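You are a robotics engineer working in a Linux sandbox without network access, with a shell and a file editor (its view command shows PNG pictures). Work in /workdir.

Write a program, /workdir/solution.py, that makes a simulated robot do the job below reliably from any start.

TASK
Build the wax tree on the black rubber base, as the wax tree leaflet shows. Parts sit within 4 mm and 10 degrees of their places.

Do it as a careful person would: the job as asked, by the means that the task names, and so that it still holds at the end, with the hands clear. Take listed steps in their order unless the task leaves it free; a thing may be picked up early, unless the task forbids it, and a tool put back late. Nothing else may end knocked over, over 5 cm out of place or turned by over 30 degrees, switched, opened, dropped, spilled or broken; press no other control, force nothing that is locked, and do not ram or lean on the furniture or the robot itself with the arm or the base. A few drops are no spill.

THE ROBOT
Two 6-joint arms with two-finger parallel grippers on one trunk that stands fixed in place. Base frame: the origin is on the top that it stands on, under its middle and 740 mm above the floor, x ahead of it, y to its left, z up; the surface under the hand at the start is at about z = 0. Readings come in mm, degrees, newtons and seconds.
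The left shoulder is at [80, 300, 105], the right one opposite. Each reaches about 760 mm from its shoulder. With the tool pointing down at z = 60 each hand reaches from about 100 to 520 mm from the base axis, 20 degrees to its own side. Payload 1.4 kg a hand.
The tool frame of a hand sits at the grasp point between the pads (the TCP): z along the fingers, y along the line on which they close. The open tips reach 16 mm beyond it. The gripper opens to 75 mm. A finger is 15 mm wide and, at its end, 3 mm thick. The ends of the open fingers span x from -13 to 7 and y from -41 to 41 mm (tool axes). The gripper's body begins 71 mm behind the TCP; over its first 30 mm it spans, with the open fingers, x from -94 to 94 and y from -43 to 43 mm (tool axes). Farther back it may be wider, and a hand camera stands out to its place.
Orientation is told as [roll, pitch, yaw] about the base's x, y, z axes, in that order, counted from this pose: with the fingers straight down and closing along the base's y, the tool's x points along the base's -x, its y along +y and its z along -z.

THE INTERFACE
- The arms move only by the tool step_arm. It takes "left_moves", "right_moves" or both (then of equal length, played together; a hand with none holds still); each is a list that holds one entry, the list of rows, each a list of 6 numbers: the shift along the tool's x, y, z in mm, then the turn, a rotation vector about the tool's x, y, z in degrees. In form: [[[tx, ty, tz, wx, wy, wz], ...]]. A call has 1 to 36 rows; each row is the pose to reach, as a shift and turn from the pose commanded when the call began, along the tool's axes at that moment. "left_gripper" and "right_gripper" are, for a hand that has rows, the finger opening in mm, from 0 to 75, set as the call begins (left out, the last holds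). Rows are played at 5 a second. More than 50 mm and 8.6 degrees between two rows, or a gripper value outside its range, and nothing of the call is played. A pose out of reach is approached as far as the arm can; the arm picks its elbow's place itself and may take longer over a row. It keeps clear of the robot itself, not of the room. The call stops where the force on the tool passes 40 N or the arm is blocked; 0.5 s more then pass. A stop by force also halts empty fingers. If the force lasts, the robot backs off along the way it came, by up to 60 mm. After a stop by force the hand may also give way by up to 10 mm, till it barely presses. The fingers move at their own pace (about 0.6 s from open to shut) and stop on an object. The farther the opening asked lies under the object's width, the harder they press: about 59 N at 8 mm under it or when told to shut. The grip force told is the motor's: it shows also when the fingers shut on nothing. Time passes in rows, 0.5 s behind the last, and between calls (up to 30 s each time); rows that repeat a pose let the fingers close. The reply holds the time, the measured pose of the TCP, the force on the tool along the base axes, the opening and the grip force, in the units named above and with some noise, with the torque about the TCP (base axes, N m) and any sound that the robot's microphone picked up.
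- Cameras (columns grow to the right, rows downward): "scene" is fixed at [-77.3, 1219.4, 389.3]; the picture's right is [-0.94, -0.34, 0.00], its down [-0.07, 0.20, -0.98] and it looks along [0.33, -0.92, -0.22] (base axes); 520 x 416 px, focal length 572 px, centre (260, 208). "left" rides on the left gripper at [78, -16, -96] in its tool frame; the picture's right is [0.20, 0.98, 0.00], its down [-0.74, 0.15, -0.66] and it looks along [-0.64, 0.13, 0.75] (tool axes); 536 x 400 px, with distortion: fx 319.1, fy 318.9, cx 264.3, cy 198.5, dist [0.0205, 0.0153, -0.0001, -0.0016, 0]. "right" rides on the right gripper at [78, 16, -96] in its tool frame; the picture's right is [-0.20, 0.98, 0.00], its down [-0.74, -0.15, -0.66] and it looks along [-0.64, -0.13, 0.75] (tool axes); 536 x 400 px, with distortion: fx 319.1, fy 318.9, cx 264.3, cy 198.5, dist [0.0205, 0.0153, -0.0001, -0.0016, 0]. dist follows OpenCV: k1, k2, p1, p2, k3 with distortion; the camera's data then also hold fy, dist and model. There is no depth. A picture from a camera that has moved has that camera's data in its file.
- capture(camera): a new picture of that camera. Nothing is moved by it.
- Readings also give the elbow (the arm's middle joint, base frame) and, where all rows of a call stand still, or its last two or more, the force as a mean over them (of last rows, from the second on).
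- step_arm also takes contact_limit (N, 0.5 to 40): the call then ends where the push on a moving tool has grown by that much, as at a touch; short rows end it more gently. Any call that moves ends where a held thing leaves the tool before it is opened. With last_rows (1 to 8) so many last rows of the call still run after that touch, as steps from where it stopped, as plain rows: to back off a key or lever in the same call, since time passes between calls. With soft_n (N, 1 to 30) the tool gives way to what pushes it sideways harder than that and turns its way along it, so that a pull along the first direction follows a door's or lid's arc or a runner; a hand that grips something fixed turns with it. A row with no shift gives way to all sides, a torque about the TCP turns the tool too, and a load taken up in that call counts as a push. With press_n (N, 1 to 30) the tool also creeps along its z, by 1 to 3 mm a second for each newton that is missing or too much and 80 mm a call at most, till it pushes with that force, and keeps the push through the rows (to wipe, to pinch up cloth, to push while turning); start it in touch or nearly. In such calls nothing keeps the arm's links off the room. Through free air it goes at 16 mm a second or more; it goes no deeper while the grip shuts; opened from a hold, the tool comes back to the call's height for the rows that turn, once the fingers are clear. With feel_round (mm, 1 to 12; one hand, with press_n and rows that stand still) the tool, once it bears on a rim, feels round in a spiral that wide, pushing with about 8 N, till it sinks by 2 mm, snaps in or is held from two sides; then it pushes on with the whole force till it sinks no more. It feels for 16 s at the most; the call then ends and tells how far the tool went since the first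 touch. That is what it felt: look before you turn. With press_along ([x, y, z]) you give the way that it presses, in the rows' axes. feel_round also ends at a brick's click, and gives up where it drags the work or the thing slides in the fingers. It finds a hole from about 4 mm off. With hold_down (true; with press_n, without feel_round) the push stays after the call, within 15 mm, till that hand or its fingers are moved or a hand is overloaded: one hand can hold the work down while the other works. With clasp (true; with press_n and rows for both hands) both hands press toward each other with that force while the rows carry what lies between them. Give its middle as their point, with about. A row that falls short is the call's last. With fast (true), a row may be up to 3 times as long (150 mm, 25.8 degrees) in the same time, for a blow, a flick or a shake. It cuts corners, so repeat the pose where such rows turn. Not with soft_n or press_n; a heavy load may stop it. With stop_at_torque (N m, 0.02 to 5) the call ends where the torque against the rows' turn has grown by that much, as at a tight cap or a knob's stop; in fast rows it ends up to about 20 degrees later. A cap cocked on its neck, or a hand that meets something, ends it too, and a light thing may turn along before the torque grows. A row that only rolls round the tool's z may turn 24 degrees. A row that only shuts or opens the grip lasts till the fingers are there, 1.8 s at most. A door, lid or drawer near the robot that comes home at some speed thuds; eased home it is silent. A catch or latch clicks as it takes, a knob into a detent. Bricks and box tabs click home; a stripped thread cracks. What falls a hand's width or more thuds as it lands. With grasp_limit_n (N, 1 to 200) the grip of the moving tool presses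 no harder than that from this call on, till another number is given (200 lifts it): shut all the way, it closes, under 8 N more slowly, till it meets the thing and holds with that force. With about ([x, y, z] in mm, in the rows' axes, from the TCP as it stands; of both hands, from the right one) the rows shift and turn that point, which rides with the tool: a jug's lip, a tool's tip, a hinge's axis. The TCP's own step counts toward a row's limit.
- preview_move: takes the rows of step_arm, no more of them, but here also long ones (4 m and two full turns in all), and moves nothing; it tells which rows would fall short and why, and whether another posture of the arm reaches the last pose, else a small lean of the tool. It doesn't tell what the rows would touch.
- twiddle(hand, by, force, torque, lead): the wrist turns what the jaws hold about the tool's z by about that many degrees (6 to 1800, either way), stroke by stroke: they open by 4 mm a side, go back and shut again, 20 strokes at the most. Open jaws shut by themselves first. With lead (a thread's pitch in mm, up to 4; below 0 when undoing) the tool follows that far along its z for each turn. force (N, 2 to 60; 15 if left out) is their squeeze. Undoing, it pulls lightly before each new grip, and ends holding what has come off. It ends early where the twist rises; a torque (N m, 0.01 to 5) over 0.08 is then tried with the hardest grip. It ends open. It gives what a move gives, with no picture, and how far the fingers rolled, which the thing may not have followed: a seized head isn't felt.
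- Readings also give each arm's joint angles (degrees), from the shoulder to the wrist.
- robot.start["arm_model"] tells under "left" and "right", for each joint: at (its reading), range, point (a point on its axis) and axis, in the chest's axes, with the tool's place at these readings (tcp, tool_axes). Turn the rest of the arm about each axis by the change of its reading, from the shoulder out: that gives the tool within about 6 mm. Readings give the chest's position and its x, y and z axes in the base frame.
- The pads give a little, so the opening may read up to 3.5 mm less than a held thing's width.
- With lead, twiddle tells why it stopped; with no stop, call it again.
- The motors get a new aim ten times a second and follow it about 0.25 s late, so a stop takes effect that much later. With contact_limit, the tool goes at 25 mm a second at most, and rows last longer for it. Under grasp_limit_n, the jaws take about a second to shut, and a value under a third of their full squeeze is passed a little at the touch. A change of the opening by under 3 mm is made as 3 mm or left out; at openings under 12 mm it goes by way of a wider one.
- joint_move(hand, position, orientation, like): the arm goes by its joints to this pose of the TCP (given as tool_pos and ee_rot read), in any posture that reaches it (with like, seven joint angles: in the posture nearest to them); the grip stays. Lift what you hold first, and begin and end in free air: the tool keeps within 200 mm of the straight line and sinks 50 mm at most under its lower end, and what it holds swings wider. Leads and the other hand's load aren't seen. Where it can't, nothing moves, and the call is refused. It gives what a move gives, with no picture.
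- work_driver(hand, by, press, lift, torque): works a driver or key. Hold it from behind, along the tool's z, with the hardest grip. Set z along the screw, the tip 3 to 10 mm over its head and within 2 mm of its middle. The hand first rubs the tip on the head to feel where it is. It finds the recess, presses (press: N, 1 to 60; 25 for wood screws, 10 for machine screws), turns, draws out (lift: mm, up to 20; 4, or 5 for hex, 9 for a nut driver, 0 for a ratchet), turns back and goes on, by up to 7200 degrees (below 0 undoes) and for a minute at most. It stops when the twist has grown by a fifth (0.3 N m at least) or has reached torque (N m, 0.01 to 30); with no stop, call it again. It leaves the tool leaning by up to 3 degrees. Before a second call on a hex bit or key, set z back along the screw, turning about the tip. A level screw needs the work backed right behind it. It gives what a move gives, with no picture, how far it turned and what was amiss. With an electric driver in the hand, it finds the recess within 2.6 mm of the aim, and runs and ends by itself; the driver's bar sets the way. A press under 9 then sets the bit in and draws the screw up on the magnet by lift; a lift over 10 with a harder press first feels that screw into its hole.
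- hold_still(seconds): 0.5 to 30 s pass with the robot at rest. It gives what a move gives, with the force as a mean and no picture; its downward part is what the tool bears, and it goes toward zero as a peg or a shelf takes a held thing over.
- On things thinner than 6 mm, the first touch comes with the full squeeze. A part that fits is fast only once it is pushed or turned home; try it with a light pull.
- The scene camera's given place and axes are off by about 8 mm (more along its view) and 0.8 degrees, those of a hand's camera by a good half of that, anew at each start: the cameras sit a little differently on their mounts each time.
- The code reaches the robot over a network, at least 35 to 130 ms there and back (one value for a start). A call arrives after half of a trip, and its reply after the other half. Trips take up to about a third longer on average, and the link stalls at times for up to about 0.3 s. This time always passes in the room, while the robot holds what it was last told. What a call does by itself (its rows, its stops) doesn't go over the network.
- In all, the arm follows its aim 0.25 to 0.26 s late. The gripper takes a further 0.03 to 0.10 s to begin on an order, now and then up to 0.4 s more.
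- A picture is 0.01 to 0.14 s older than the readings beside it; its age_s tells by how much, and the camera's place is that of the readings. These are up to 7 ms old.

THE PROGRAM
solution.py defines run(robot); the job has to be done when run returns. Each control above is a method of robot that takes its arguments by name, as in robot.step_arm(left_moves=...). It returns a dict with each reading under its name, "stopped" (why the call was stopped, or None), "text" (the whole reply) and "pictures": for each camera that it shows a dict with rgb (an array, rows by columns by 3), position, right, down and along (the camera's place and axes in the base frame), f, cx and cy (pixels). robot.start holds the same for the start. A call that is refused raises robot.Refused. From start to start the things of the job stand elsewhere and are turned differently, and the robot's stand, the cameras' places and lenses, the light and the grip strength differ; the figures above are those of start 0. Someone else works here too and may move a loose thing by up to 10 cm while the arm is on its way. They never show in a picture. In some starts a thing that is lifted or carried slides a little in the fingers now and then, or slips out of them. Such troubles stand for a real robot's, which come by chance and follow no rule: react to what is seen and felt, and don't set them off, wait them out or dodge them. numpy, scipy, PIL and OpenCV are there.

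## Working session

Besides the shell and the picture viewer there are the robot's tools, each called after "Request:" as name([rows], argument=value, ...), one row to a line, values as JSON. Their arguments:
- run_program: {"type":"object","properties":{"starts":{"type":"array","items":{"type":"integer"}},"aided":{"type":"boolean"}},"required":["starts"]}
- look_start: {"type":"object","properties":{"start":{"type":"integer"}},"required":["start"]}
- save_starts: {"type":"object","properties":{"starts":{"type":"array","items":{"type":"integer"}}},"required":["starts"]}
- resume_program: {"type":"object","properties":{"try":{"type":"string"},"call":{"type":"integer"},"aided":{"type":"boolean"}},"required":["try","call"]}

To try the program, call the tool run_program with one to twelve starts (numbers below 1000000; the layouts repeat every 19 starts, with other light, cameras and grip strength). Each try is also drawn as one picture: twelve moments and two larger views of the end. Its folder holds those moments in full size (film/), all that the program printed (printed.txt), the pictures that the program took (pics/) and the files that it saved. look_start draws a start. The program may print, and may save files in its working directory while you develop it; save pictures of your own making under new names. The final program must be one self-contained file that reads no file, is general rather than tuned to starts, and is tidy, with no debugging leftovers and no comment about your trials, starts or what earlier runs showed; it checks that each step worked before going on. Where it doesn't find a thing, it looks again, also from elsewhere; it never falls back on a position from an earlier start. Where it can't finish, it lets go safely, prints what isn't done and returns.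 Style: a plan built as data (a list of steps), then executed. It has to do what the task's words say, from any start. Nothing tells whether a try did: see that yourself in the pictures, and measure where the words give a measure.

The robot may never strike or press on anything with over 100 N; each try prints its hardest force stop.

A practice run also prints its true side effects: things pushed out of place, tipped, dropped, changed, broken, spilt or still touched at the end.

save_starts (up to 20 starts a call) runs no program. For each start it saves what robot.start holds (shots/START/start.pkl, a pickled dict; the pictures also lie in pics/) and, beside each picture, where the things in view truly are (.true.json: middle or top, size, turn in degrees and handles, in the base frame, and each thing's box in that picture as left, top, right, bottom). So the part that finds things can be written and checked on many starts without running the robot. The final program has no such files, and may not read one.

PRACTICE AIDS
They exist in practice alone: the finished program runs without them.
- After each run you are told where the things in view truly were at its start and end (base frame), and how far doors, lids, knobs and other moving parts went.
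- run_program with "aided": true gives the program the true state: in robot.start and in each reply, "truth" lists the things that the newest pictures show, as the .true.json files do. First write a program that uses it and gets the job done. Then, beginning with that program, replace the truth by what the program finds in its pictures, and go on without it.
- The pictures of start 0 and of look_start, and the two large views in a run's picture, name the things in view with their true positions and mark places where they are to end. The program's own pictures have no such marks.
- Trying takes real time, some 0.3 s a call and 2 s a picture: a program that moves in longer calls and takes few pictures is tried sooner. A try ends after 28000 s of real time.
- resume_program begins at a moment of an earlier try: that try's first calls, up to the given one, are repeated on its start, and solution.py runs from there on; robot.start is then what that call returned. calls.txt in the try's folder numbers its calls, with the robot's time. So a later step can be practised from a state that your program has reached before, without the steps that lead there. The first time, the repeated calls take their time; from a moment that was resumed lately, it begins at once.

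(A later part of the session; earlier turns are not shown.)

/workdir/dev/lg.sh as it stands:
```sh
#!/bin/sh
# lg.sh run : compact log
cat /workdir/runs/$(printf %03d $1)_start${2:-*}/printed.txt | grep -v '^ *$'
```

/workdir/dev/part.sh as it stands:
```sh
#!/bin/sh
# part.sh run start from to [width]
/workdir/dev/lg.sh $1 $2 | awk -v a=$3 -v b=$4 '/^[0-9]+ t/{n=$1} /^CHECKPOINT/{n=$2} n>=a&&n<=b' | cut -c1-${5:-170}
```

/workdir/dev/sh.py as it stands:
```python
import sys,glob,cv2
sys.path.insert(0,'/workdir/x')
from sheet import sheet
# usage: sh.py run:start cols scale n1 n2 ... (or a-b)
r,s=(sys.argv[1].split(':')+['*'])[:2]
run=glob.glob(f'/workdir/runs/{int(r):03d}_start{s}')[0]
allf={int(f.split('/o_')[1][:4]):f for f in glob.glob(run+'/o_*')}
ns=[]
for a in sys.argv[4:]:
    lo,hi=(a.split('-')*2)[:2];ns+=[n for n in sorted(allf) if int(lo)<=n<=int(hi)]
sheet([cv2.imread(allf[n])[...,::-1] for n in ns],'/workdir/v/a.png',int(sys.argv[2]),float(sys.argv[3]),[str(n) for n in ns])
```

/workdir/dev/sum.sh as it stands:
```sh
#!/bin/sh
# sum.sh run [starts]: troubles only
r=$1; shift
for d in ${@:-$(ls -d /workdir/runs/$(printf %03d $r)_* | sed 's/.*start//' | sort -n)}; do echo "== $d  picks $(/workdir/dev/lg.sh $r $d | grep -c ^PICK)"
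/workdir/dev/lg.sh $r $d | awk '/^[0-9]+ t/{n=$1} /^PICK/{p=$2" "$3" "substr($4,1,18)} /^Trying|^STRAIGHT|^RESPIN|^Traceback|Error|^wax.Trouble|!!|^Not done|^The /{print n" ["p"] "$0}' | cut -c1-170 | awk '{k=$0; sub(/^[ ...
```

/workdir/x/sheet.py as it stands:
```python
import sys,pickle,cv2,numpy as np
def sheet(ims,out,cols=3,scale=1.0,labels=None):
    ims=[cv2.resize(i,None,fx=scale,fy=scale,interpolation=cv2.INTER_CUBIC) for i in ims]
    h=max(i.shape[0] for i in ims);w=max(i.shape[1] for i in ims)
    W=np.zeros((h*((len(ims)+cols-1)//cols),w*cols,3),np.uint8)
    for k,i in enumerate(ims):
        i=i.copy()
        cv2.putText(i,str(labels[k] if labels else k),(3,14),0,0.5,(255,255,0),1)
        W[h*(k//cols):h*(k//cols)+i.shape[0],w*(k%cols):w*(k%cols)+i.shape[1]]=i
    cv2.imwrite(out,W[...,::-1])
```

```bash
cd /workdir/dev; sh sum.sh 51 98 108 | grep -v -E 'joints allow|stops so far|on purpose|drop is not' | cut -c1-150; OMP_NUM_THREADS=1 python judge.py 51
```

```text
== 98  picks 44
236 [222 right ring(300.3,-266.7,]    !! DROP 238 ring [361.03 -53.64 132.54]
236 [222 right ring(300.3,-266.7,]    !! 239 step_arm {'heard': 'thud'}
444 [368 right ring(391.2,-249.7,] Trying again: no way is seen to set the rings into the first wheel.
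   x3
721 [707 right crescent(200.7,-23]    !! DROP 723 crescent [ 284.09 -139.25  131.05]
721 [707 right crescent(200.7,-23]    !! 724 step_arm {'heard': 'thud'}
985 [972 left drop(344.2,85.7,4.]    !! DROP 987 drop [351.47  69.14 134.56]
985 [972 left drop(344.2,85.7,4.]    !! 988 step_arm {'heard': 'thud'}
   x5
   x2
   x2
1478 [1461 left drop(338.6,28.9,3.] Trying again: the fingers did not close on the drop.
1696 [1681 right drop(158.0,88.9,5.]    !! DROP 1699 drop [347.08 -60.69 270.44]
1696 [1681 right drop(158.0,88.9,5.]    !! 1700 step_arm {'heard': 'thud, thud, thud'}
1970 [1923 right star(263.2,9.8,0.1] Not done: set the rings into the first wheel.
1970 [1923 right star(263.2,9.8,0.1] Not done: set the crescents into the second wheel.
TREE bu -0/0 | wh -1/0 | ri -5/6 -4/7 +3/7 -4/7 | wh -3/0 | cr -15/1 -1/0 -2/0 +1/0 -1/0 | wh -2/0 | dr -6/7 +2/7 -4/8 -0/7 -3/0 | st +0/0
== 108  picks 28
203 [203 left ring(179.7,-159.2,] Trying again: the right arm has no free way.
   x3
277 [258 left ring(133.6,-161.4,]    !! DROP 280 ring [302.45  26.62  90.43]
495 [416 right ring(317.4,-151.8,] Trying again: no way is seen to set the rings into the first wheel.
   x3
719 [719 left crescent(131.8,-11] Trying again: the right arm has no free way.
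762 [747 left crescent(131.8,-11]    !! DROP 764 crescent [262.93 -17.93 105.34]
762 [747 left crescent(131.8,-11]    !! 765 step_arm {'heard': 'thud'}
924 [909 left crescent(263.1,-16]    !! DROP 926 crescent [264.1  -19.08  92.95]
1232 [1217 left drop(440.3,200.8,5]    !! DROP 1234 drop [336.13 104.66 222.83]
1232 [1217 left drop(440.3,200.8,5]    !! 1235 step_arm {'heard': 'thud'}
1238 [1217 left drop(440.3,200.8,5] RESPIN 1240 crescent [  0.47   2.41 -50.02]
1343 [1308 left drop(394.5,198.7,5] Trying again: no way is seen to set the drops into the third wheel.
   x3
1464 [1423 left star(394.3,-33.3,0] Not done: set the rings into the first wheel.
1464 [1423 left star(394.3,-33.3,0] Not done: set the crescents into the second wheel.
1464 [1423 left star(394.3,-33.3,0] Not done: set the drops into the third wheel.
TREE bu -0/0 | wh +2/0 | ri -0/7 +1/6 -11/6 -1/7 | wh +1/0 | cr -0/6 -0/0 -2/0 -3/0 -52/0 | wh +0/0 | dr +0/0 -2/6 +0/0 -4/8 | st +1/0
051_start100 wh2 +4/0 | wh3 +1/0 | ri -2/7 +5/8 -3/8 -4/7 +5/8 | cr +0/7 -2/8 +2/0 -7/7 +2/0 | dr +0/1 +3/0
051_start101 wh2 +0/0 | wh3 +0/0 | ri +5/8 +3/0 -1/0 -2/0 +2/0 | cr -1/0 +0/0 +0/0 -1/8 +2/0 | dr -1/7 -2/0
051_start102 wh2 +0/0 | wh3 +0/0 | ri -2/0 -7/3 +4/8 -5/8 +0/8 +0/0 -5/8 | cr +0/0 +0/0 -1/0 +1/0 +2/8 | dr +2/1 -1/1
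051_start103 wh2 +0/0 | wh3 -1/0 | ri +1/0 +4/8 +4/0 -1/0 +2/8 | cr -1/0 -4/0 +2/0 -2/0 -5/0 | dr +0/0 -1/0
051_start104 wh2 +0/0 | wh3 +0/0 | ri +2/0 +4/8 -1/0 +5/8 -4/8 | cr +2/0 +4/8 -3/7 +2/0 +2/0 | dr -1/0 -2/2 -3/2 -1/4 -2/0
051_start105 wh2 -1/0 | wh3 -1/0 | ri +5/8 +3/0 +1/0 +5/8 +0/0 | cr +0/7 -2/8 +0/0 +1/0 +0/7 | dr +2/1 +0/1
051_start106 wh2 -3/0 | wh3 +1/0 | st +3/0 | ri +3/0 -5/8 -5/8 -4/0 +4/8 | cr +0/0 +0/0 +1/0 -1/0 -5/8 | dr -1/0 +2/0 +1/0 -3/7 +7/1
051_start107 wh2 +0/0 | wh3 +0/0 | ri -4/8 +0/7 +0/0 -1/0 +3/8 | cr +0/0 +2/0 +1/0 -1/0 +0/0 | dr +0/0
051_start108 wh2 +1/0 | wh3 +0/0 | ri +1/8 +1/7 -12/7 -1/7 | cr +0/0 -2/0 -3/0 -16/0 -1/7 | dr -2/6 -4/8
051_start109 wh2 -1/0 | wh3 -1/0 | ri +1/0 +2/0 -1/0 -5/0 +2/0 | cr +5/0 +1/0 +2/0 +0/0 -3/0 | dr -4/6 +2/1 +5/8
051_start98 wh2 -2/0 | wh3 -1/0 | ri -5/8 -5/8 -5/8 +4/8 | cr -2/0 -2/0 +0/0 -1/0 -16/0 | dr -3/3
051_start99 wh2 -1/0 | wh3 +0/0 | ri -2/0 +4/8 -1/7 -2/0 -5/8 | cr -4/7 +2/0 -5/0 +2/0 | dr -4/8
```

```bash
cd /workdir/dev; sh part.sh 51 98 988 1075 200 | grep -v -E 'glide|grip' | cut -c1-200; OMP_NUM_THREADS=1 python sh.py 51:98 4 0.4 1005-1045
```

```text
991 t1389.4 look l wh0.99/109/1 wh0.94/70/1 wh0.88/57/4 ba1.00/50/1 cr0.98/48/3 cr0.85/48/2 ri0.94/63/6 ri0.75/53/2 cr0.97/30/1 cr0.95/19/3 ri1.00/27/1 ri1.00/17/1
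993 t1390.7 look r wh0.99/77/2 le1.00/19/0 dr0.92/26/1 cr0.93/15/1
995 t1393.3 look l wh1.00/78/1 wh0.93/62/1 wh0.84/58/2 ba1.00/75/1 st0.96/50/1 dr1.00/23/12 dr1.00/24/4 cr1.00/46/1 cr0.91/34/1 ri0.93/60/2 cr0.98/57/1 ri1.00/28/2 ri0.97/31/2 0.88/34/0 NEW ['drop(348
998 t1401.6 look l le1.00/14/1
1001 t1406.5 look l wh0.93/122/2 wh0.94/64/2 wh0.92/63/2 ba1.00/79/1 cr0.98/52/1 cr1.00/34/2 dr1.00/34/2 ri0.88/67/1 ri0.95/39/2 cr0.71/15/0 ri0.79/33/2 drMISS LOST ['drop(348.8,24.4,-12.7 y-95 l79.0 
1003 t1409.8 look l wh0.94/52/1 wh0.98/41/1 wh0.93/44/1 ba1.00/72/1 st1.00/47/2 dr1.00/23/8 cr1.00/17/1 dr1.00/24/3 cr0.94/33/2 ri1.00/27/1 ri1.00/31/1 cr0.73/15/0 0.97/37/1 NEW ['drop(348.4,26.6,-11.
1005 t1413.5 look l wh0.96/48/1 wh0.86/58/3 ba1.00/76/1 dr0.96/26/8 dr0.93/28/1 st1.00/25/6 cr1.00/16/2 cr0.88/16/3 ri0.84/50/1 ri0.98/55/1 ri1.00/15/0 dr0.78/36/9~6
1007 t1418.4 look r ba1.00/23/1 wh0.96/24/2 le1.00/32/4 st0.96/46/1
1010 t1424.2 look r ba0.91/34/1 le1.00/51/1
1012 t1428.2 look l dr1.00/19/1 dr1.00/25/2 dr1.00/26/1 dr0.81/36/23
1015 t1436.7 look r wh0.99/71/1 wh0.94/82/1 wh0.89/85/5 ba0.97/86/1 cr1.00/57/2 cr0.88/42/2 ri0.99/71/5 cr1.00/38/1 ri0.97/38/2 cr0.97/29/2 st0.95/22/1 dr0.95/19/12
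CHECKPOINT 1015
TREE bu +0/0 | wh -2/0 | ri -4/0 -1/1 +1/0 -2/0 | wh -2/0 | cr +2/0 -1/0 -1/7 +0/0 -1/0 | wh +0/0 | dr -0/2
choose cost 274 relay 5.9 s
PICK 1015 left drop(341.3,28.8,-0.1 y-116 l71.2 e2 m0) width 12.611320813081392 tilt 58
1019 t1452.2 look l wh0.98/60/7 wh0.98/58/3 cr1.00/49/2 cr0.99/92/0 ba1.00/62/0 ri1.00/29/2 ri0.96/47/2 ri0.98/61/1 dr0.93/29/4 drMISS dr1.00/30/1
Trying again: the drop is not where it should be.
1022 t1455.3 look l wh1.00/76/3 wh1.00/48/1 wh0.93/46/1 ba1.00/52/1 cr0.95/37/1 cr1.00/63/2 cr0.97/38/1 ri1.00/22/1 ri1.00/37/1 dr0.76/21/5 dr1.00/24/2 drMISS
1024 t1456.9 look r ba1.00/31/1 wh0.94/17/2
1027 t1463.1 look l dr1.00/19/1
1029 t1466.7 look r wh0.97/77/0 wh0.85/60/2 ba1.00/54/2 wh0.77/62/2 st1.00/41/1 cr0.94/34/1 ri0.94/52/1 cr0.95/20/1 cr1.00/31/2 ri0.89/19/0 cr0.79/19/1 cr0.75/20/1 dr0.88/16/6 dr0.94/18/4
1032 t1472.7 look r wh0.95/119/2 wh0.89/57/2 wh0.87/62/3 ba0.98/84/1 cr0.96/49/1 st0.88/48/2 cr0.93/43/1 ri0.99/67/5 ri0.89/38/2 dr0.95/21/5 0.97/30/0 NEW ['drop(345.8,37.2,-6.2 y150 l89.5 e1 m0)']
1034 t1476.3 look r wh0.81/53/1 ba0.99/68/2 st0.93/61/2 dr1.00/24/8 ri1.00/60/2 ri0.98/41/3 dr0.97/31/3~7
1037 t1481.3 look r le1.00/31/1
1039 t1485.7 look l ba1.00/37/1 dr1.00/16/3 dr0.96/24/3 dr0.70/27/10 ri1.00/27/4
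1041 t1488.4 look l wh0.97/35/1 wh0.96/57/1 ba0.97/40/1 cr1.00/39/2 ri0.97/79/9 cr0.93/45/3 ri1.00/35/2
1043 t1493.7 look r ba1.00/59/0 wh0.88/24/3 dr0.85/13/16
1045 t1496.3 look r ba1.00/24/0
CHECKPOINT 1045
TREE bu -0/0 | wh -1/0 | ri -4/0 -1/0 +1/0 -2/0 | wh -2/0 | cr +2/0 -1/0 -1/7 +0/0 -1/0 | wh +0/0 | dr -0/2
choose cost 78 relay 6.6 s
PICK 1045 left drop(338.1,30.7,4.6 y147 l90.2 e4 m0) width 17.497740142137616 tilt -65
1047 t1504.2 look l wh0.98/44/2 wh0.97/72/1 cr0.97/37/3 st0.96/72/2 ri0.94/48/4 cr0.83/29/2 ri0.97/32/2 cr0.85/26/2
1049 t1506.2 look l dr1.00/58/3 ba1.00/85/1 wh0.98/48/1 drMISS st0.91/74/4 ri1.00/50/1 ri1.00/41/2
Trying again: the drop is not where it should be.
1052 t1509.4 look l wh0.98/52/0 wh0.99/86/1 ba0.99/94/3 cr1.00/35/1 st0.99/71/2 ri0.94/50/3 cr0.65/26/4 ri1.00/36/1 ri1.00/20/1 cr0.87/31/2 ri0.87/31/0 le1.00/44/3 dr0.68/41/14
1054 t1510.5 look r ba1.00/24/0
1056 t1514.1 look l wh0.98/45/0 wh0.80/60/2 ba1.00/76/1 dr1.00/26/6 dr1.00/28/1 st1.00/26/7 cr1.00/16/1 cr0.88/17/3 ri0.92/51/1 ri0.94/52/1 dr0.67/43/7 ri1.00/19/0
1058 t1517.7 look r wh0.83/36/2 wh0.88/41/2 ba1.00/72/0 st1.00/21/3 cr0.93/43/2 ri0.89/27/2 ri0.98/59/2 cr0.95/20/1 ri1.00/22/3 le1.00/44/3 0.87/30/32 dr0.87/30/15
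1061 t1524.9 look r wh0.95/93/2 wh0.92/53/5 wh0.80/51/5 ba1.00/70/0 st1.00/46/3 cr0.95/37/4 cr0.86/29/3 ri0.90/58/4 ri0.87/39/2 cr0.86/29/3 ri0.75/16/2 dr0.90/20/3 dr0.91/22/4
1063 t1527.6 look r ba1.00/43/1 st0.96/46/1
1065 t1531.4 look l ba1.00/25/1 dr0.92/26/2 st1.00/48/2 drMISS
1068 t1538.0 look l wh1.00/67/2 wh0.86/80/2 wh0.89/75/1 ba1.00/81/1 dr0.88/16/3 st0.89/57/2 cr0.98/53/4 ri0.94/77/3 cr0.62/24/2 ri0.95/39/2 cr0.91/33/2 ri1.00/37/1 cr0.64/25/4 dr0.64/44/9
1070 t1542.1 look r wh0.88/41/2 ba0.79/38/2 ri1.00/18/3 le1.00/78/2
1073 t1552.0 look r wh0.91/64/3 ba0.94/64/1 le1.00/45/1 ri0.96/54/3
1075 t1556.1 look r wh0.95/55/2 wh0.94/34/1 cr0.95/41/5 le1.00/81/1 cr0.93/30/2 ri0.92/25/2
CHECKPOINT 1075
TREE bu +0/0 | wh -1/0 | ri -4/0 -1/0 +1/0 -2/0 | wh -2/0 | cr +2/0 -1/0 -1/7 +0/0 -1/0 | wh +0/0 | dr -0/2
choose cost 123 relay 11.5 s
PICK 1075 left drop(338.0,29.5,4.5 y148 l90.9 e5 m0) width 17.40777411181614 tilt -65
```

View /workdir/v/a.png

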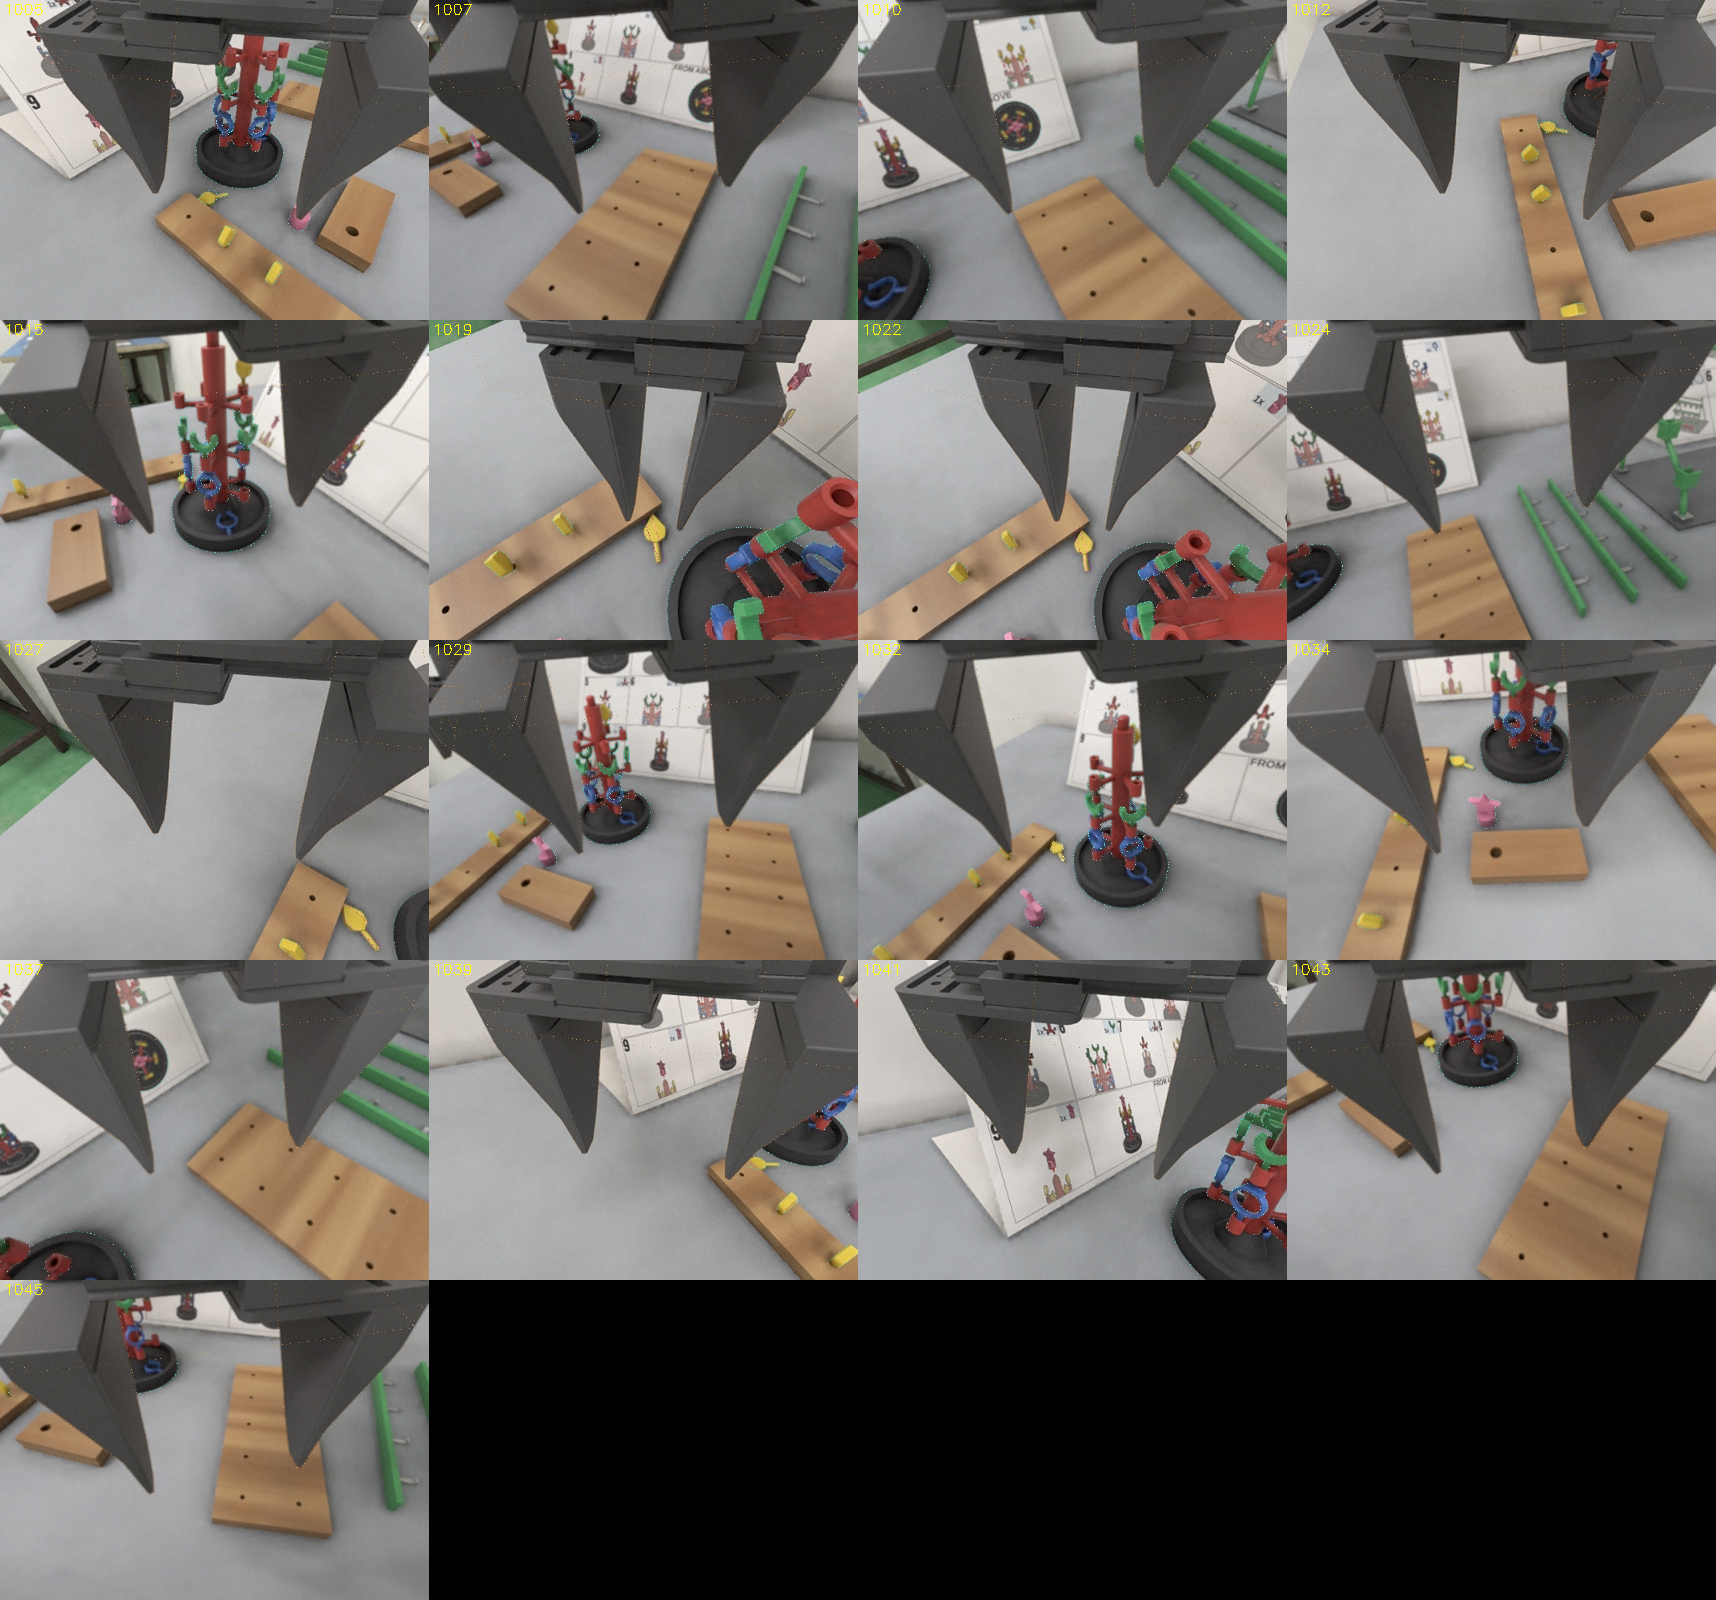

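```bash
cd /workdir/dev; sh part.sh 51 108 280 345 260 | grep -v -E 'glide|grip' | sed -E 's/ (wh|cr|dr|st|le|ba|bu)\*?[0-9.]+\/[0-9]+\/[0-9]+//g' | cut -c1-220; OMP_NUM_THREADS=1 python sh.py 51:108 4 0.4 284-306; cat ../src/e_picture.py
```

```text
284 t359.0 look l ri0.94/85/6 ri0.98/58/2 ri0.88/34/1 ri0.94/36/1
286 t360.3 look r 0.76/17/0 NEW ['drop(319.2,-847.3,-3.9 y160 l94.2 e1 m0)']
288 t365.9 look l ri0.97/35/1 ri0.91/44/3 ri1.00/31/1 ri0.97/31/3
290 t371.6 look l ri0.97/34/1 ri0.89/38/2 ri1.00/44/1
292 t376.9 look l
294 t382.8 look l ri0.96/54/1 ri0.86/57/1 ri1.00/33/4
296 t388.1 look l ri0.97/37/2 ri0.83/29/4 0.80/50/0 NEW ['ring(293.5,53.0,-4.1 y-38 l53.6 e1 m0)']
298 t394.2 look l ri0.93/55/2 ri0.96/52/3
300 t399.1 look l ri0.97/80/2 ri0.90/78/3 ri0.96/27/2
302 t404.8 look l ri0.97/29/2 ri0.90/30/1
304 t410.9 look l
306 t415.9 look l ri0.92/39/1 ri0.96/25/2 0.78/37/1 NEW ['ring(291.8,51.9,0.0 y-43 l57.9 e1 m0)']
308 t422.2 look l ri0.94/35/3 ri1.00/32/1
310 t429.8 look l ri0.93/67/1 ri0.97/77/3 ri1.00/27/2 ri1.00/26/3 0.82/44/0 NEW ['ring(286.5,55.1,10.8 y-76 l52.8 e1 m0)']
312 t436.0 look l ri0.97/32/1 ri0.84/44/2 ri0.97/29/2 ri0.97/31/1
314 t442.2 look l ri1.00/34/1 ri0.89/36/3
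316 t448.4 look l ri1.00/62/6
318 t456.1 look l ri0.91/67/2 ri0.90/30/4 0.79/58/1 NEW ['ring(296.9,44.6,-9.7 y-57 l64.2 e1 m0)']
320 t462.3 look l ri0.97/38/2 ri0.96/49/2 riMISS LOST ['ring(296.8,44.7,-9.6 y-57 l64.2 e1 m1)']
322 t468.5 look l
324 t476.0 look l ri1.00/18/3 ri1.00/52/2
326 t481.8 look l
328 t490.1 look l ri1.00/28/2 ri1.00/31/6 ri0.85/33/4
330 t496.3 look l ri0.97/32/5 ri0.93/29/2
332 t501.8 look l ri0.97/40/2 ri0.96/27/2
334 t507.2 look l ri1.00/34/3
CHECKPOINT 334
TREE bu -0/0 | wh -1/0 | ri -0/1 +2/0
choose cost 13  0.2 s
PICK 334 left ring(225.5,-156.6,5.0 y93 l0.1 e14 m0) width 6 tilt 30
336 t511.9 look l ri1.00/58/5 ri0.98/86/2
338 t513.8 look l ri0.94/68/2 ri0.97/93/5
340 t515.9 look l ri0.96/70/2 ri0.92/93/6
      error [ 0.53 -1.37 -2.34 -0.23 -0.03  0.05]
      nudge [ 0.    0.49  0.   -0.34  0.    0.  ] got [ 0.02  0.31  0.   -0.78 -0.01 -0.02]
342 t517.2 look l ri0.98/69/3 ri0.92/88/4
      error [-0.78  1.84 -1.3   0.07  0.09  0.05]
      nudge [ 0.    0.    0.38  0.    0.   -0.13] got [ 0.03 -0.01  0.5  -0.01 -0.    0.01]
344 t518.5 look l ri0.97/70/2 ri0.91/95/1
# ---------------------------------------------------------------- pictures

COLOURS = {  # the hues at which a likeness sets in, is full, wanes and ends; the saturations at which it sets in and is full
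    'red': ((338, 348, 369, 380), (0.15, 0.5)), 'pink': ((285, 315, 345, 356), (0.07, 0.3)),
    'yellow': ((33, 43, 62, 80), (0.15, 0.55)), 'green': ((60, 95, 155, 185), (0.07, 0.33)),
    'blue': ((180, 205, 245, 300), (0.12, 0.4))}

Solid = namedtuple('Solid', 'colour shape pose')
Fit = namedtuple('Fit', 'pose information pull share count merged')
Fit.__doc__ = """Of a count of outline points, a share lies on edges; another share has merged into something else that is green."""


class Lens:
    def __init__(self, data):
        self.focal = np.array([data['f'], data.get('fy', data['f'])])
        self.centre = np.array([data['cx'], data['cy']]) - 0.4
        self.distortion = np.array(data.get('dist', np.zeros(5)), float)
        self.size = np.array(data['rgb'].shape[1::-1])

    def pixels(self, points):
        x, y = np.moveaxis(points[..., :2] / np.maximum(points[..., 2:], 1), -1, 0)
        k1, k2, p1, p2, k3 = self.distortion
        r = np.minimum(x * x + y * y, 1.5)
        swell = 1 + r * (k1 + r * (k2 + r * k3)) + np.clip(2 * p1 * y + 2 * p2 * x, -0.02, 0.02)
        return np.stack([x * swell + p2 * r, y * swell + p1 * r], -1) * self.focal + self.centre

    def ray(self, pixel):
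        ray = Z.copy()
        for _ in range(4):
            ray[:2] += (pixel - self.pixels(ray)) / self.focal
        return ray

    def shows(self, pixels, margin):
        return ((pixels > margin) & (pixels < self.size - 1 - margin)).all(-1)

    def paint(self, solids):
        canvas = np.zeros(self.size[::-1], np.uint8)
        for _, shape, pose in solids:
            points = carry(pose, shape.points)
            corners = (8 * self.pixels(points)).astype(np.int32)
            for piece in shape.pieces:
                if points[piece, 2].min() > 15:
                    cv2.fillConvexPoly(canvas, cv2.convexHull(corners[piece]), 1, shift=3)
        return canvas


def grown(mask, pixels):
    return cv2.dilate(mask, cv2.getStructuringElement(cv2.MORPH_ELLIPSE, (2 * pixels + 1,) * 2))


def sample(image, pixels):
    return cv2.remap(image, pixels.astype(np.float32), None, cv2.INTER_LINEAR, borderMode=cv2.BORDER_REPLICATE)


class Picture(Lens):
    """A picture in which solids, posed in the camera's frame, are fitted by their outlines."""

    FEWEST = 7  # points of an outline

    def __init__(self, data):
        super().__init__(data)
        tints = unit(data['rgb'][::8, ::8].reshape(-1, 3) + 1.0) * 3 ** 0.5
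        greys = tints[np.argsort(np.ptp(tints, axis=1))[:len(tints) * 3 // 4]]
        self.rgb = (data['rgb'] / np.median(greys, axis=0)).astype(np.float32)
        hue, saturation, value = cv2.split(cv2.cvtColor(cv2.GaussianBlur(self.rgb, (0, 0), 0.7), cv2.COLOR_RGB2HSV))
        chroma = saturation * value
        self.grey = chroma < 0.22 * value
        self.likeness = {'black': -4 * np.log(value + 10)}
        self.masks = {'black': np.float32((value < 0.42 * np.percentile(value[::4, ::4], 70)) & (chroma < 16))}
        for colour, (hues, (pale, full)) in COLOURS.items():
            by_hue = np.interp(range(361), hues, (0, 1, 1, 0), period=360).astype(np.float32)[hue.astype(int)]
            self.likeness[colour] = by_hue * np.clip((chroma / (value + 8) - pale) / (full - pale), 0, 1)
            self.masks[colour] = np.float32(self.likeness[colour] > 0.55)

    def contour(self, solid, others):
        """The points of a solid's outline, in its own frame, that stand out clearly, and their normals."""
        colour, shape, pose = solid
        grazing = 0.4 * (colour == 'blue')  # from low down, the top of a ring looks grey
        points, normals = shape.outline(inv(pose)[:3, 3], (2 + shape.radius / 50) / self.focal[0], grazing)
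        seen = carry(pose, points)
        keep = np.flatnonzero((seen[:, 2] > 25) & self.shows(self.pixels(seen), 5))
        for other in [solid] + others:
            sight, outward = unit(seen[keep]), normals[keep] @ pose[:3, :3].T / self.focal[0]
            rays = unit(np.vstack([sight + pixels * outward for pixels in (0.3, 2.5, -2)]))
            eye = inv(other.pose)
            reach = other.shape.hit(eye[:3, 3], rays @ eye[:3, :3].T).reshape(3, -1)
            hidden = (reach < norm(seen[keep], axis=1)).any(0) & (other is not solid)
            blends = np.isfinite(reach[:2]).any(0) & (other.colour == colour)
            keep = keep[~hidden & ~blends]
        return points[keep], normals[keep]

    def project(self, pose, points, normals):
        """Pixels and normals of outline points, and how far each moves along its normal as the solid moves."""
        seen = carry(pose, points)
        pixels = self.pixels(seen)
        outward = unit(self.pixels(seen + 0.1 * normals @ pose[:3, :3].T) - pixels)
        scaled = outward * self.focal
        slope = np.c_[scaled, -(scaled * seen[:, :2]).sum(1) / seen[:, 2]] / seen[:, 2:] @ pose[:3, :3]
        return pixels, outward, np.c_[slope, np.cross(points, slope) * RAD]

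    def edges(self, colour, pixels, outward, reach):
        """How far along each normal the colour ends, and whether it does so within reach."""
        def profile(image, start, steps):
            return sample(image, pixels[:, None] + outward[:, None] * (start[:, None] + steps)[..., None])

        steps = np.arange(-reach - 2, reach + 2.1, 0.5)
        middles, start = steps[2:-2], np.zeros(len(pixels))
        if colour == 'black':
            inside = -np.sqrt(profile(self.rgb, start, steps).mean(2)) / 5
        else:
            inside = profile(self.likeness[colour], start, steps)
        drop = inside[:, :-4] - inside[:, 4:]
        offset, found = middles[(drop * (2 * reach + 1 - np.abs(middles))).argmax(1)], drop.max(1) > 0.18
        steps = np.arange(-2.5, 2.6, 0.5)
        for _ in range(2):
            colours = profile(self.rgb, offset, steps)
            colours *= (colours / (colours.mean((1, 2), keepdims=True) + 1)) ** 0.4 / 1.4  # blur favours the bright side
            if colour == 'yellow':  # in shade it differs from wood and red wax by little but its hue
                hue = unit(np.cross(colours[:, 0].mean(0), np.ones(3)))
                colours += 2 * colours @ np.outer(hue, hue)
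            if colour != 'black':
                colours -= 0.8 * colours.mean(2, keepdims=True)
            contrast = colours[:, 0] - colours[:, -1]
            fall = np.maximum(((colours[:, :-2] - colours[:, 2:]) * unit(contrast)[:, None]).sum(2), 0) ** 3 + 1e-6
            offset = offset + fall @ steps[1:-1] / fall.sum(1)
        return offset + (0.15 if colour == 'black' else 0.07), found & (norm(contrast, axis=1) > 12)

    def search(self, solid, points, normals, spread):
        """The pose, among those that the covariance allows, at which the outline best encloses the colour."""
        pixels, outward, rates = self.project(solid.pose, points, normals)
        drift = np.stack([self.pixels(carry(solid.pose @ motion(step), points)) - pixels for step in np.eye(6)])
        few = slice(None, None, 1 + len(points) // 90)
        root = np.linalg.cholesky(spread)
        doubt = norm(rates @ root, axis=1).mean()
        draws = np.random.default_rng(0).normal(size=(1500, 6))
        draws[0] = 0
        best = np.zeros(6)
        for scale, count in (1.3, 1500), (0.5, 600), (0.2, 300), (0.1, 200):
            blur = np.clip(doubt * scale / 6, 0.8, 5)
            mask = cv2.GaussianBlur(self.likeness[solid.colour], (0, 0), blur)
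            tried = best + scale * draws[:count]
            moved = pixels[few] + np.tensordot(tried @ root.T, drift[:, few], 1)
            step = (1 + blur) * outward[few]
            score = np.clip(sample(mask, moved - step) - sample(mask, moved + step), -0.5, 1).mean(1)
            best = tried[np.argmax(score - 0.004 * (tried ** 2).sum(1))]
        return solid.pose @ motion(root @ best)

    def fit(self, solid, spread, others, search=False):
        """Fits a solid whose pose is known up to a covariance. Gives None if too little of it is in view."""
        spread = spread + 1e-6 * np.eye(6)
        prior, pose = inv(spread), solid.pose
        points, normals = self.contour(solid, others)
        if search and len(points) >= self.FEWEST:
            pose = self.search(solid, points, normals, spread)
        traced = solid.pose
        for reach in (5, 4, 3, 2, 2) if search else (4, 3, 2):
            if np.abs(six_of(inv(traced) @ pose)).max() > 2:
                traced = pose
                points, normals = self.contour(solid._replace(pose=pose), others)
            if len(points) < self.FEWEST:
                return None
            pixels, outward, rates = self.project(pose, points, normals)
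            offset, found = self.edges(solid.colour, pixels, outward, reach)
            weight = found / (1 + (offset / (0.12 * reach ** 2)) ** 2) / 0.5 ** 2
            rates, gone = np.c_[rates, np.ones(len(rates))], six_of(inv(solid.pose) @ pose)
            table = (rates.T * weight) @ np.c_[rates, offset + rates[:, :6] @ gone]
            table = table[:6] - np.outer(table[:6, 6], table[6]) / (table[6, 6] + 0.15 ** -2)  # edges share a bias
            information, pull = table[:, :6], table[:, 7]
            step = np.linalg.solve(information + prior, pull)
            pose = solid.pose @ motion(step)
        hits = found & (np.abs(offset - rates[:, :6] @ (step - gone)) < 1)
        shaded = (sample(self.rgb, (pixels - 2 * outward)[None])[0].max(1) < 40) & (solid.colour != 'black')
        green = (sample(self.masks['green'], np.stack([pixels - outward, pixels + 3 * outward])) > 0.5).all(0) & (solid.colour == 'green')
        return Fit(pose, information, pull, hits.mean() / (1 - min(np.mean(shaded & ~hits), 0.2)), len(points), np.mean(green & ~hits))

    def match(self, solid, evidence, box):
        """Slides a solid's silhouette over a box of the picture. Gives the best score, up to 1, and that shift."""
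        silhouette = self.paint([solid])
        x, y, width, height = cv2.boundingRect(silhouette)
        left, top, box_width, box_height, area = box
        if not 0.35 * area < cv2.countNonZero(silhouette) < 2.5 * area:
            return 0, np.zeros(2)
        inside = np.pad(silhouette[y:y + height, x:x + width], 4)
        rim = grown(inside, 4) - grown(inside, 1)
        kernel = (inside / inside.sum() - rim / rim.sum()).astype(np.float32)
        size = np.maximum([box_width, box_height], [width, height]) + np.abs([box_width - width, box_height - height]) + 16
        corner = np.array([left + box_width // 2, top + box_height // 2]) - size // 2
        window = cv2.warpAffine(evidence, np.c_[np.eye(2), -corner], tuple(size.tolist()))
        _, score, _, at = cv2.minMaxLoc(cv2.matchTemplate(window, kernel, cv2.TM_CCORR))
        return score, corner + at + 4 - (x, y)
```

View /workdir/v/a.png

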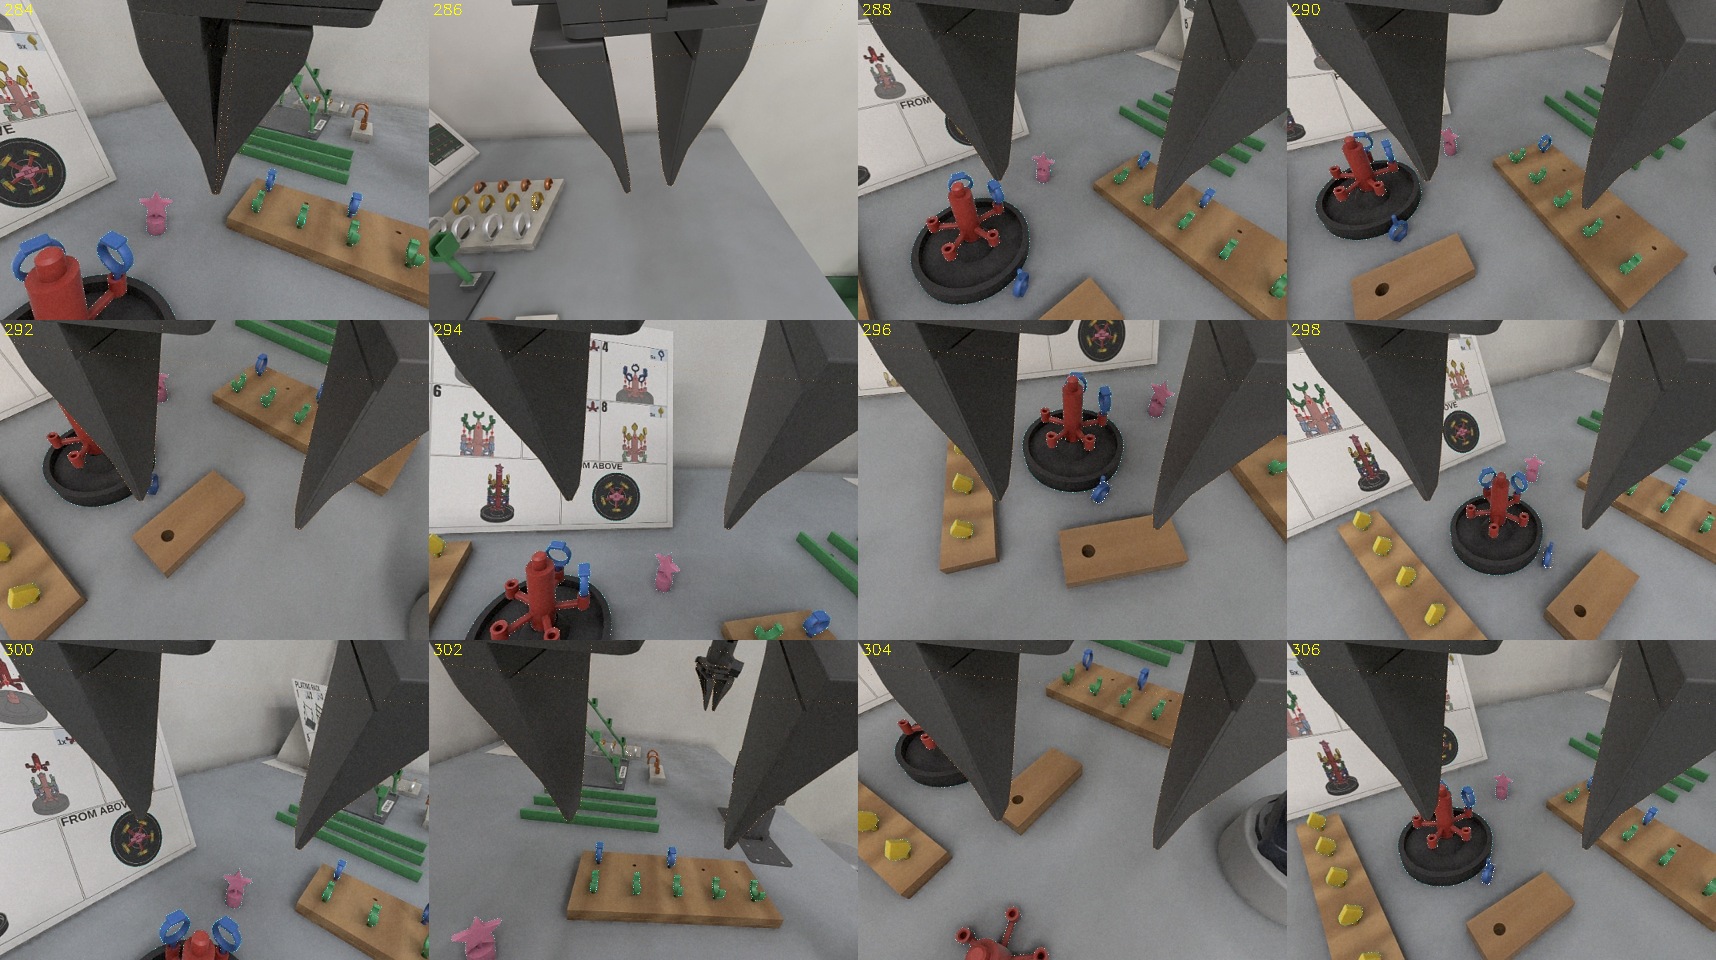

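```bash
cd /workdir/dev; cat sh.py; OMP_NUM_THREADS=1 python sh.py 51:99 4 0.4 371 374 376 385 387 389 395 397; cp ../v/a.png ../v/b1.png;  OMP_NUM_THREADS=1 python sh.py 51:107 4 0.4 1033-1041; cp ../v/a.png ../v/b2.png; OMP_NUM_THREADS=1 python sh.py 51:109 4 0.4 842-850; cp ../v/a.png ../v/b3.png; OMP_NUM_THREADS=1 python sh.py 51:101 4 0.4 879-886; python -c "
import cv2,numpy as np
ims=[cv2.imread(f'/workdir/v/{n}.png') for n in ('b1','b2','b3','a')]
w=max(i.shape[1] for i in ims)
cv2.imwrite('/workdir/v/a.png',np.vstack([np.pad(i,((0,0),(0,w-i.shape[1]),(0,0))) for i in ims]))"; sh part.sh 51 109 820 915 260 | grep -E '^PICK|Trying|choose'| cut -c1-150; sh part.sh 51 99 365 480 260 | grep -E '^PICK|Trying|choose'| cut -c1-150
```

```text
import sys,glob,cv2
sys.path.insert(0,'/workdir/x')
from sheet import sheet
# usage: sh.py run:start cols scale n1 n2 ... (or a-b)
r,s=(sys.argv[1].split(':')+['*'])[:2]
run=glob.glob(f'/workdir/runs/{int(r):03d}_start{s}')[0]
allf={int(f.split('/o_')[1][:4]):f for f in glob.glob(run+'/o_*')}
ns=[]
for a in sys.argv[4:]:
    lo,hi=(a.split('-')*2)[:2];ns+=[n for n in sorted(allf) if int(lo)<=n<=int(hi)]
sheet([cv2.imread(allf[n])[...,::-1] for n in ns],'/workdir/v/a.png',int(sys.argv[2]),float(sys.argv[3]),[str(n) for n in ns])
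choose cost 27  17.7 s
PICK 827 left drop(263.6,112.5,3.0 y-88 l80.2 e2 m0) width 6 tilt 73
Trying again: the left arm does not reach its goal.
choose cost 55 relay 23.7 s
PICK 840 left drop(263.6,111.3,3.2 y-92 l77.9 e3 m0) width 25.460659972619872 tilt 78
Trying again: the drop is not where it should be.
choose cost 62 relay 16.5 s
PICK 854 left drop(267.1,111.6,2.6 y-68 l72.8 e5 m0) width 25.068446025584365 tilt -66
Trying again: the drop is not where it should be.
choose cost 66 relay 28.9 s
PICK 865 left drop(267.0,111.1,2.5 y-37 l83.5 e6 m0) width 12.299819146210467 tilt -83
Trying again: the drop is not where it should be.
choose cost 79 relay 16.4 s
PICK 874 left drop(267.0,111.0,2.4 y-36 l83.8 e6 m0) width 14.868223804481147 tilt -71
Trying again: the drop is not in sight.
choose cost 96 relay 13.1 s
PICK 883 left drop(266.6,110.5,2.3 y-24 l89.5 e7 m0) width 37.764529418657645 tilt 90
Trying again: the drop is not in sight.
choose cost 103 relay 15.4 s
PICK 893 left drop(266.7,110.8,2.8 y-25 l88.8 e8 m0) width 25.782443875740967 tilt -74
Trying again: the drop is not where it should be.
choose cost 111 relay 13.2 s
PICK 902 left drop(266.8,110.8,2.8 y-25 l89.4 e8 m0) width 15.777201897547116 tilt -102
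Trying again: the left arm does not reach that far.
choose cost 53 relay 12.3 s
PICK 913 left drop(265.0,112.0,2.6 y-25 l89.6 e11 m0) width 17.275072768952327 tilt -90
choose cost 123 relay 20.3 s
PICK 369 left ring(362.0,124.3,-1.2 y-60 l82.2 e2 m0) width 23.849632978985767 tilt 103
Trying again: the ring is not where it should be.
choose cost 131 relay 10.9 s
PICK 377 left ring(360.5,125.4,1.7 y-59 l80.8 e3 m0) width 24.639292653254415 tilt -81
Trying again: the ring is not where it should be.
choose cost 144 relay 10.4 s
PICK 386 left ring(360.5,125.4,1.6 y-59 l80.7 e3 m0) width 21.728804981802284 tilt 110
Trying again: the ring is not where it should be.
choose cost 181 relay 13.1 s
PICK 396 left ring(360.5,125.5,1.7 y-60 l81.1 e3 m0) width 21.714688758964655 tilt 110
Trying again: the ring is not where it should be.
choose cost 181 relay 6.3 s
PICK 406 right ring(360.4,125.5,1.9 y-60 l81.7 e3 m0) width 38.3196141241545 tilt 90
Trying again: the ring is not where it should be.
choose cost 199 relay 13.6 s
PICK 422 left ring(360.1,124.5,1.9 y-57 l83.7 e4 m0) width 23.5333396701281 tilt 94
Trying again: the ring is not where it should be.
choose cost 223 relay 9.2 s
PICK 431 left ring(360.3,125.2,2.3 y-59 l84.6 e4 m0) width 21.52363473343061 tilt 114
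Trying again: the ring is not where it should be.
choose cost 229 relay 7.4 s
PICK 441 right ring(360.4,125.2,2.3 y-59 l85.5 e5 m0) width 38.288886578818904 tilt 93
Trying again: the ring is not where it should be.
choose cost 261 relay 11.4 s
PICK 456 left ring(360.4,125.2,2.3 y-59 l85.4 e5 m0) width 21.526116099854306 tilt 114
Trying again: the ring is not where it should be.
choose cost 267 relay 10.2 s
PICK 466 left ring(360.5,125.2,2.2 y-59 l85.5 e5 m0) width 24.26654977763451 tilt -86
```

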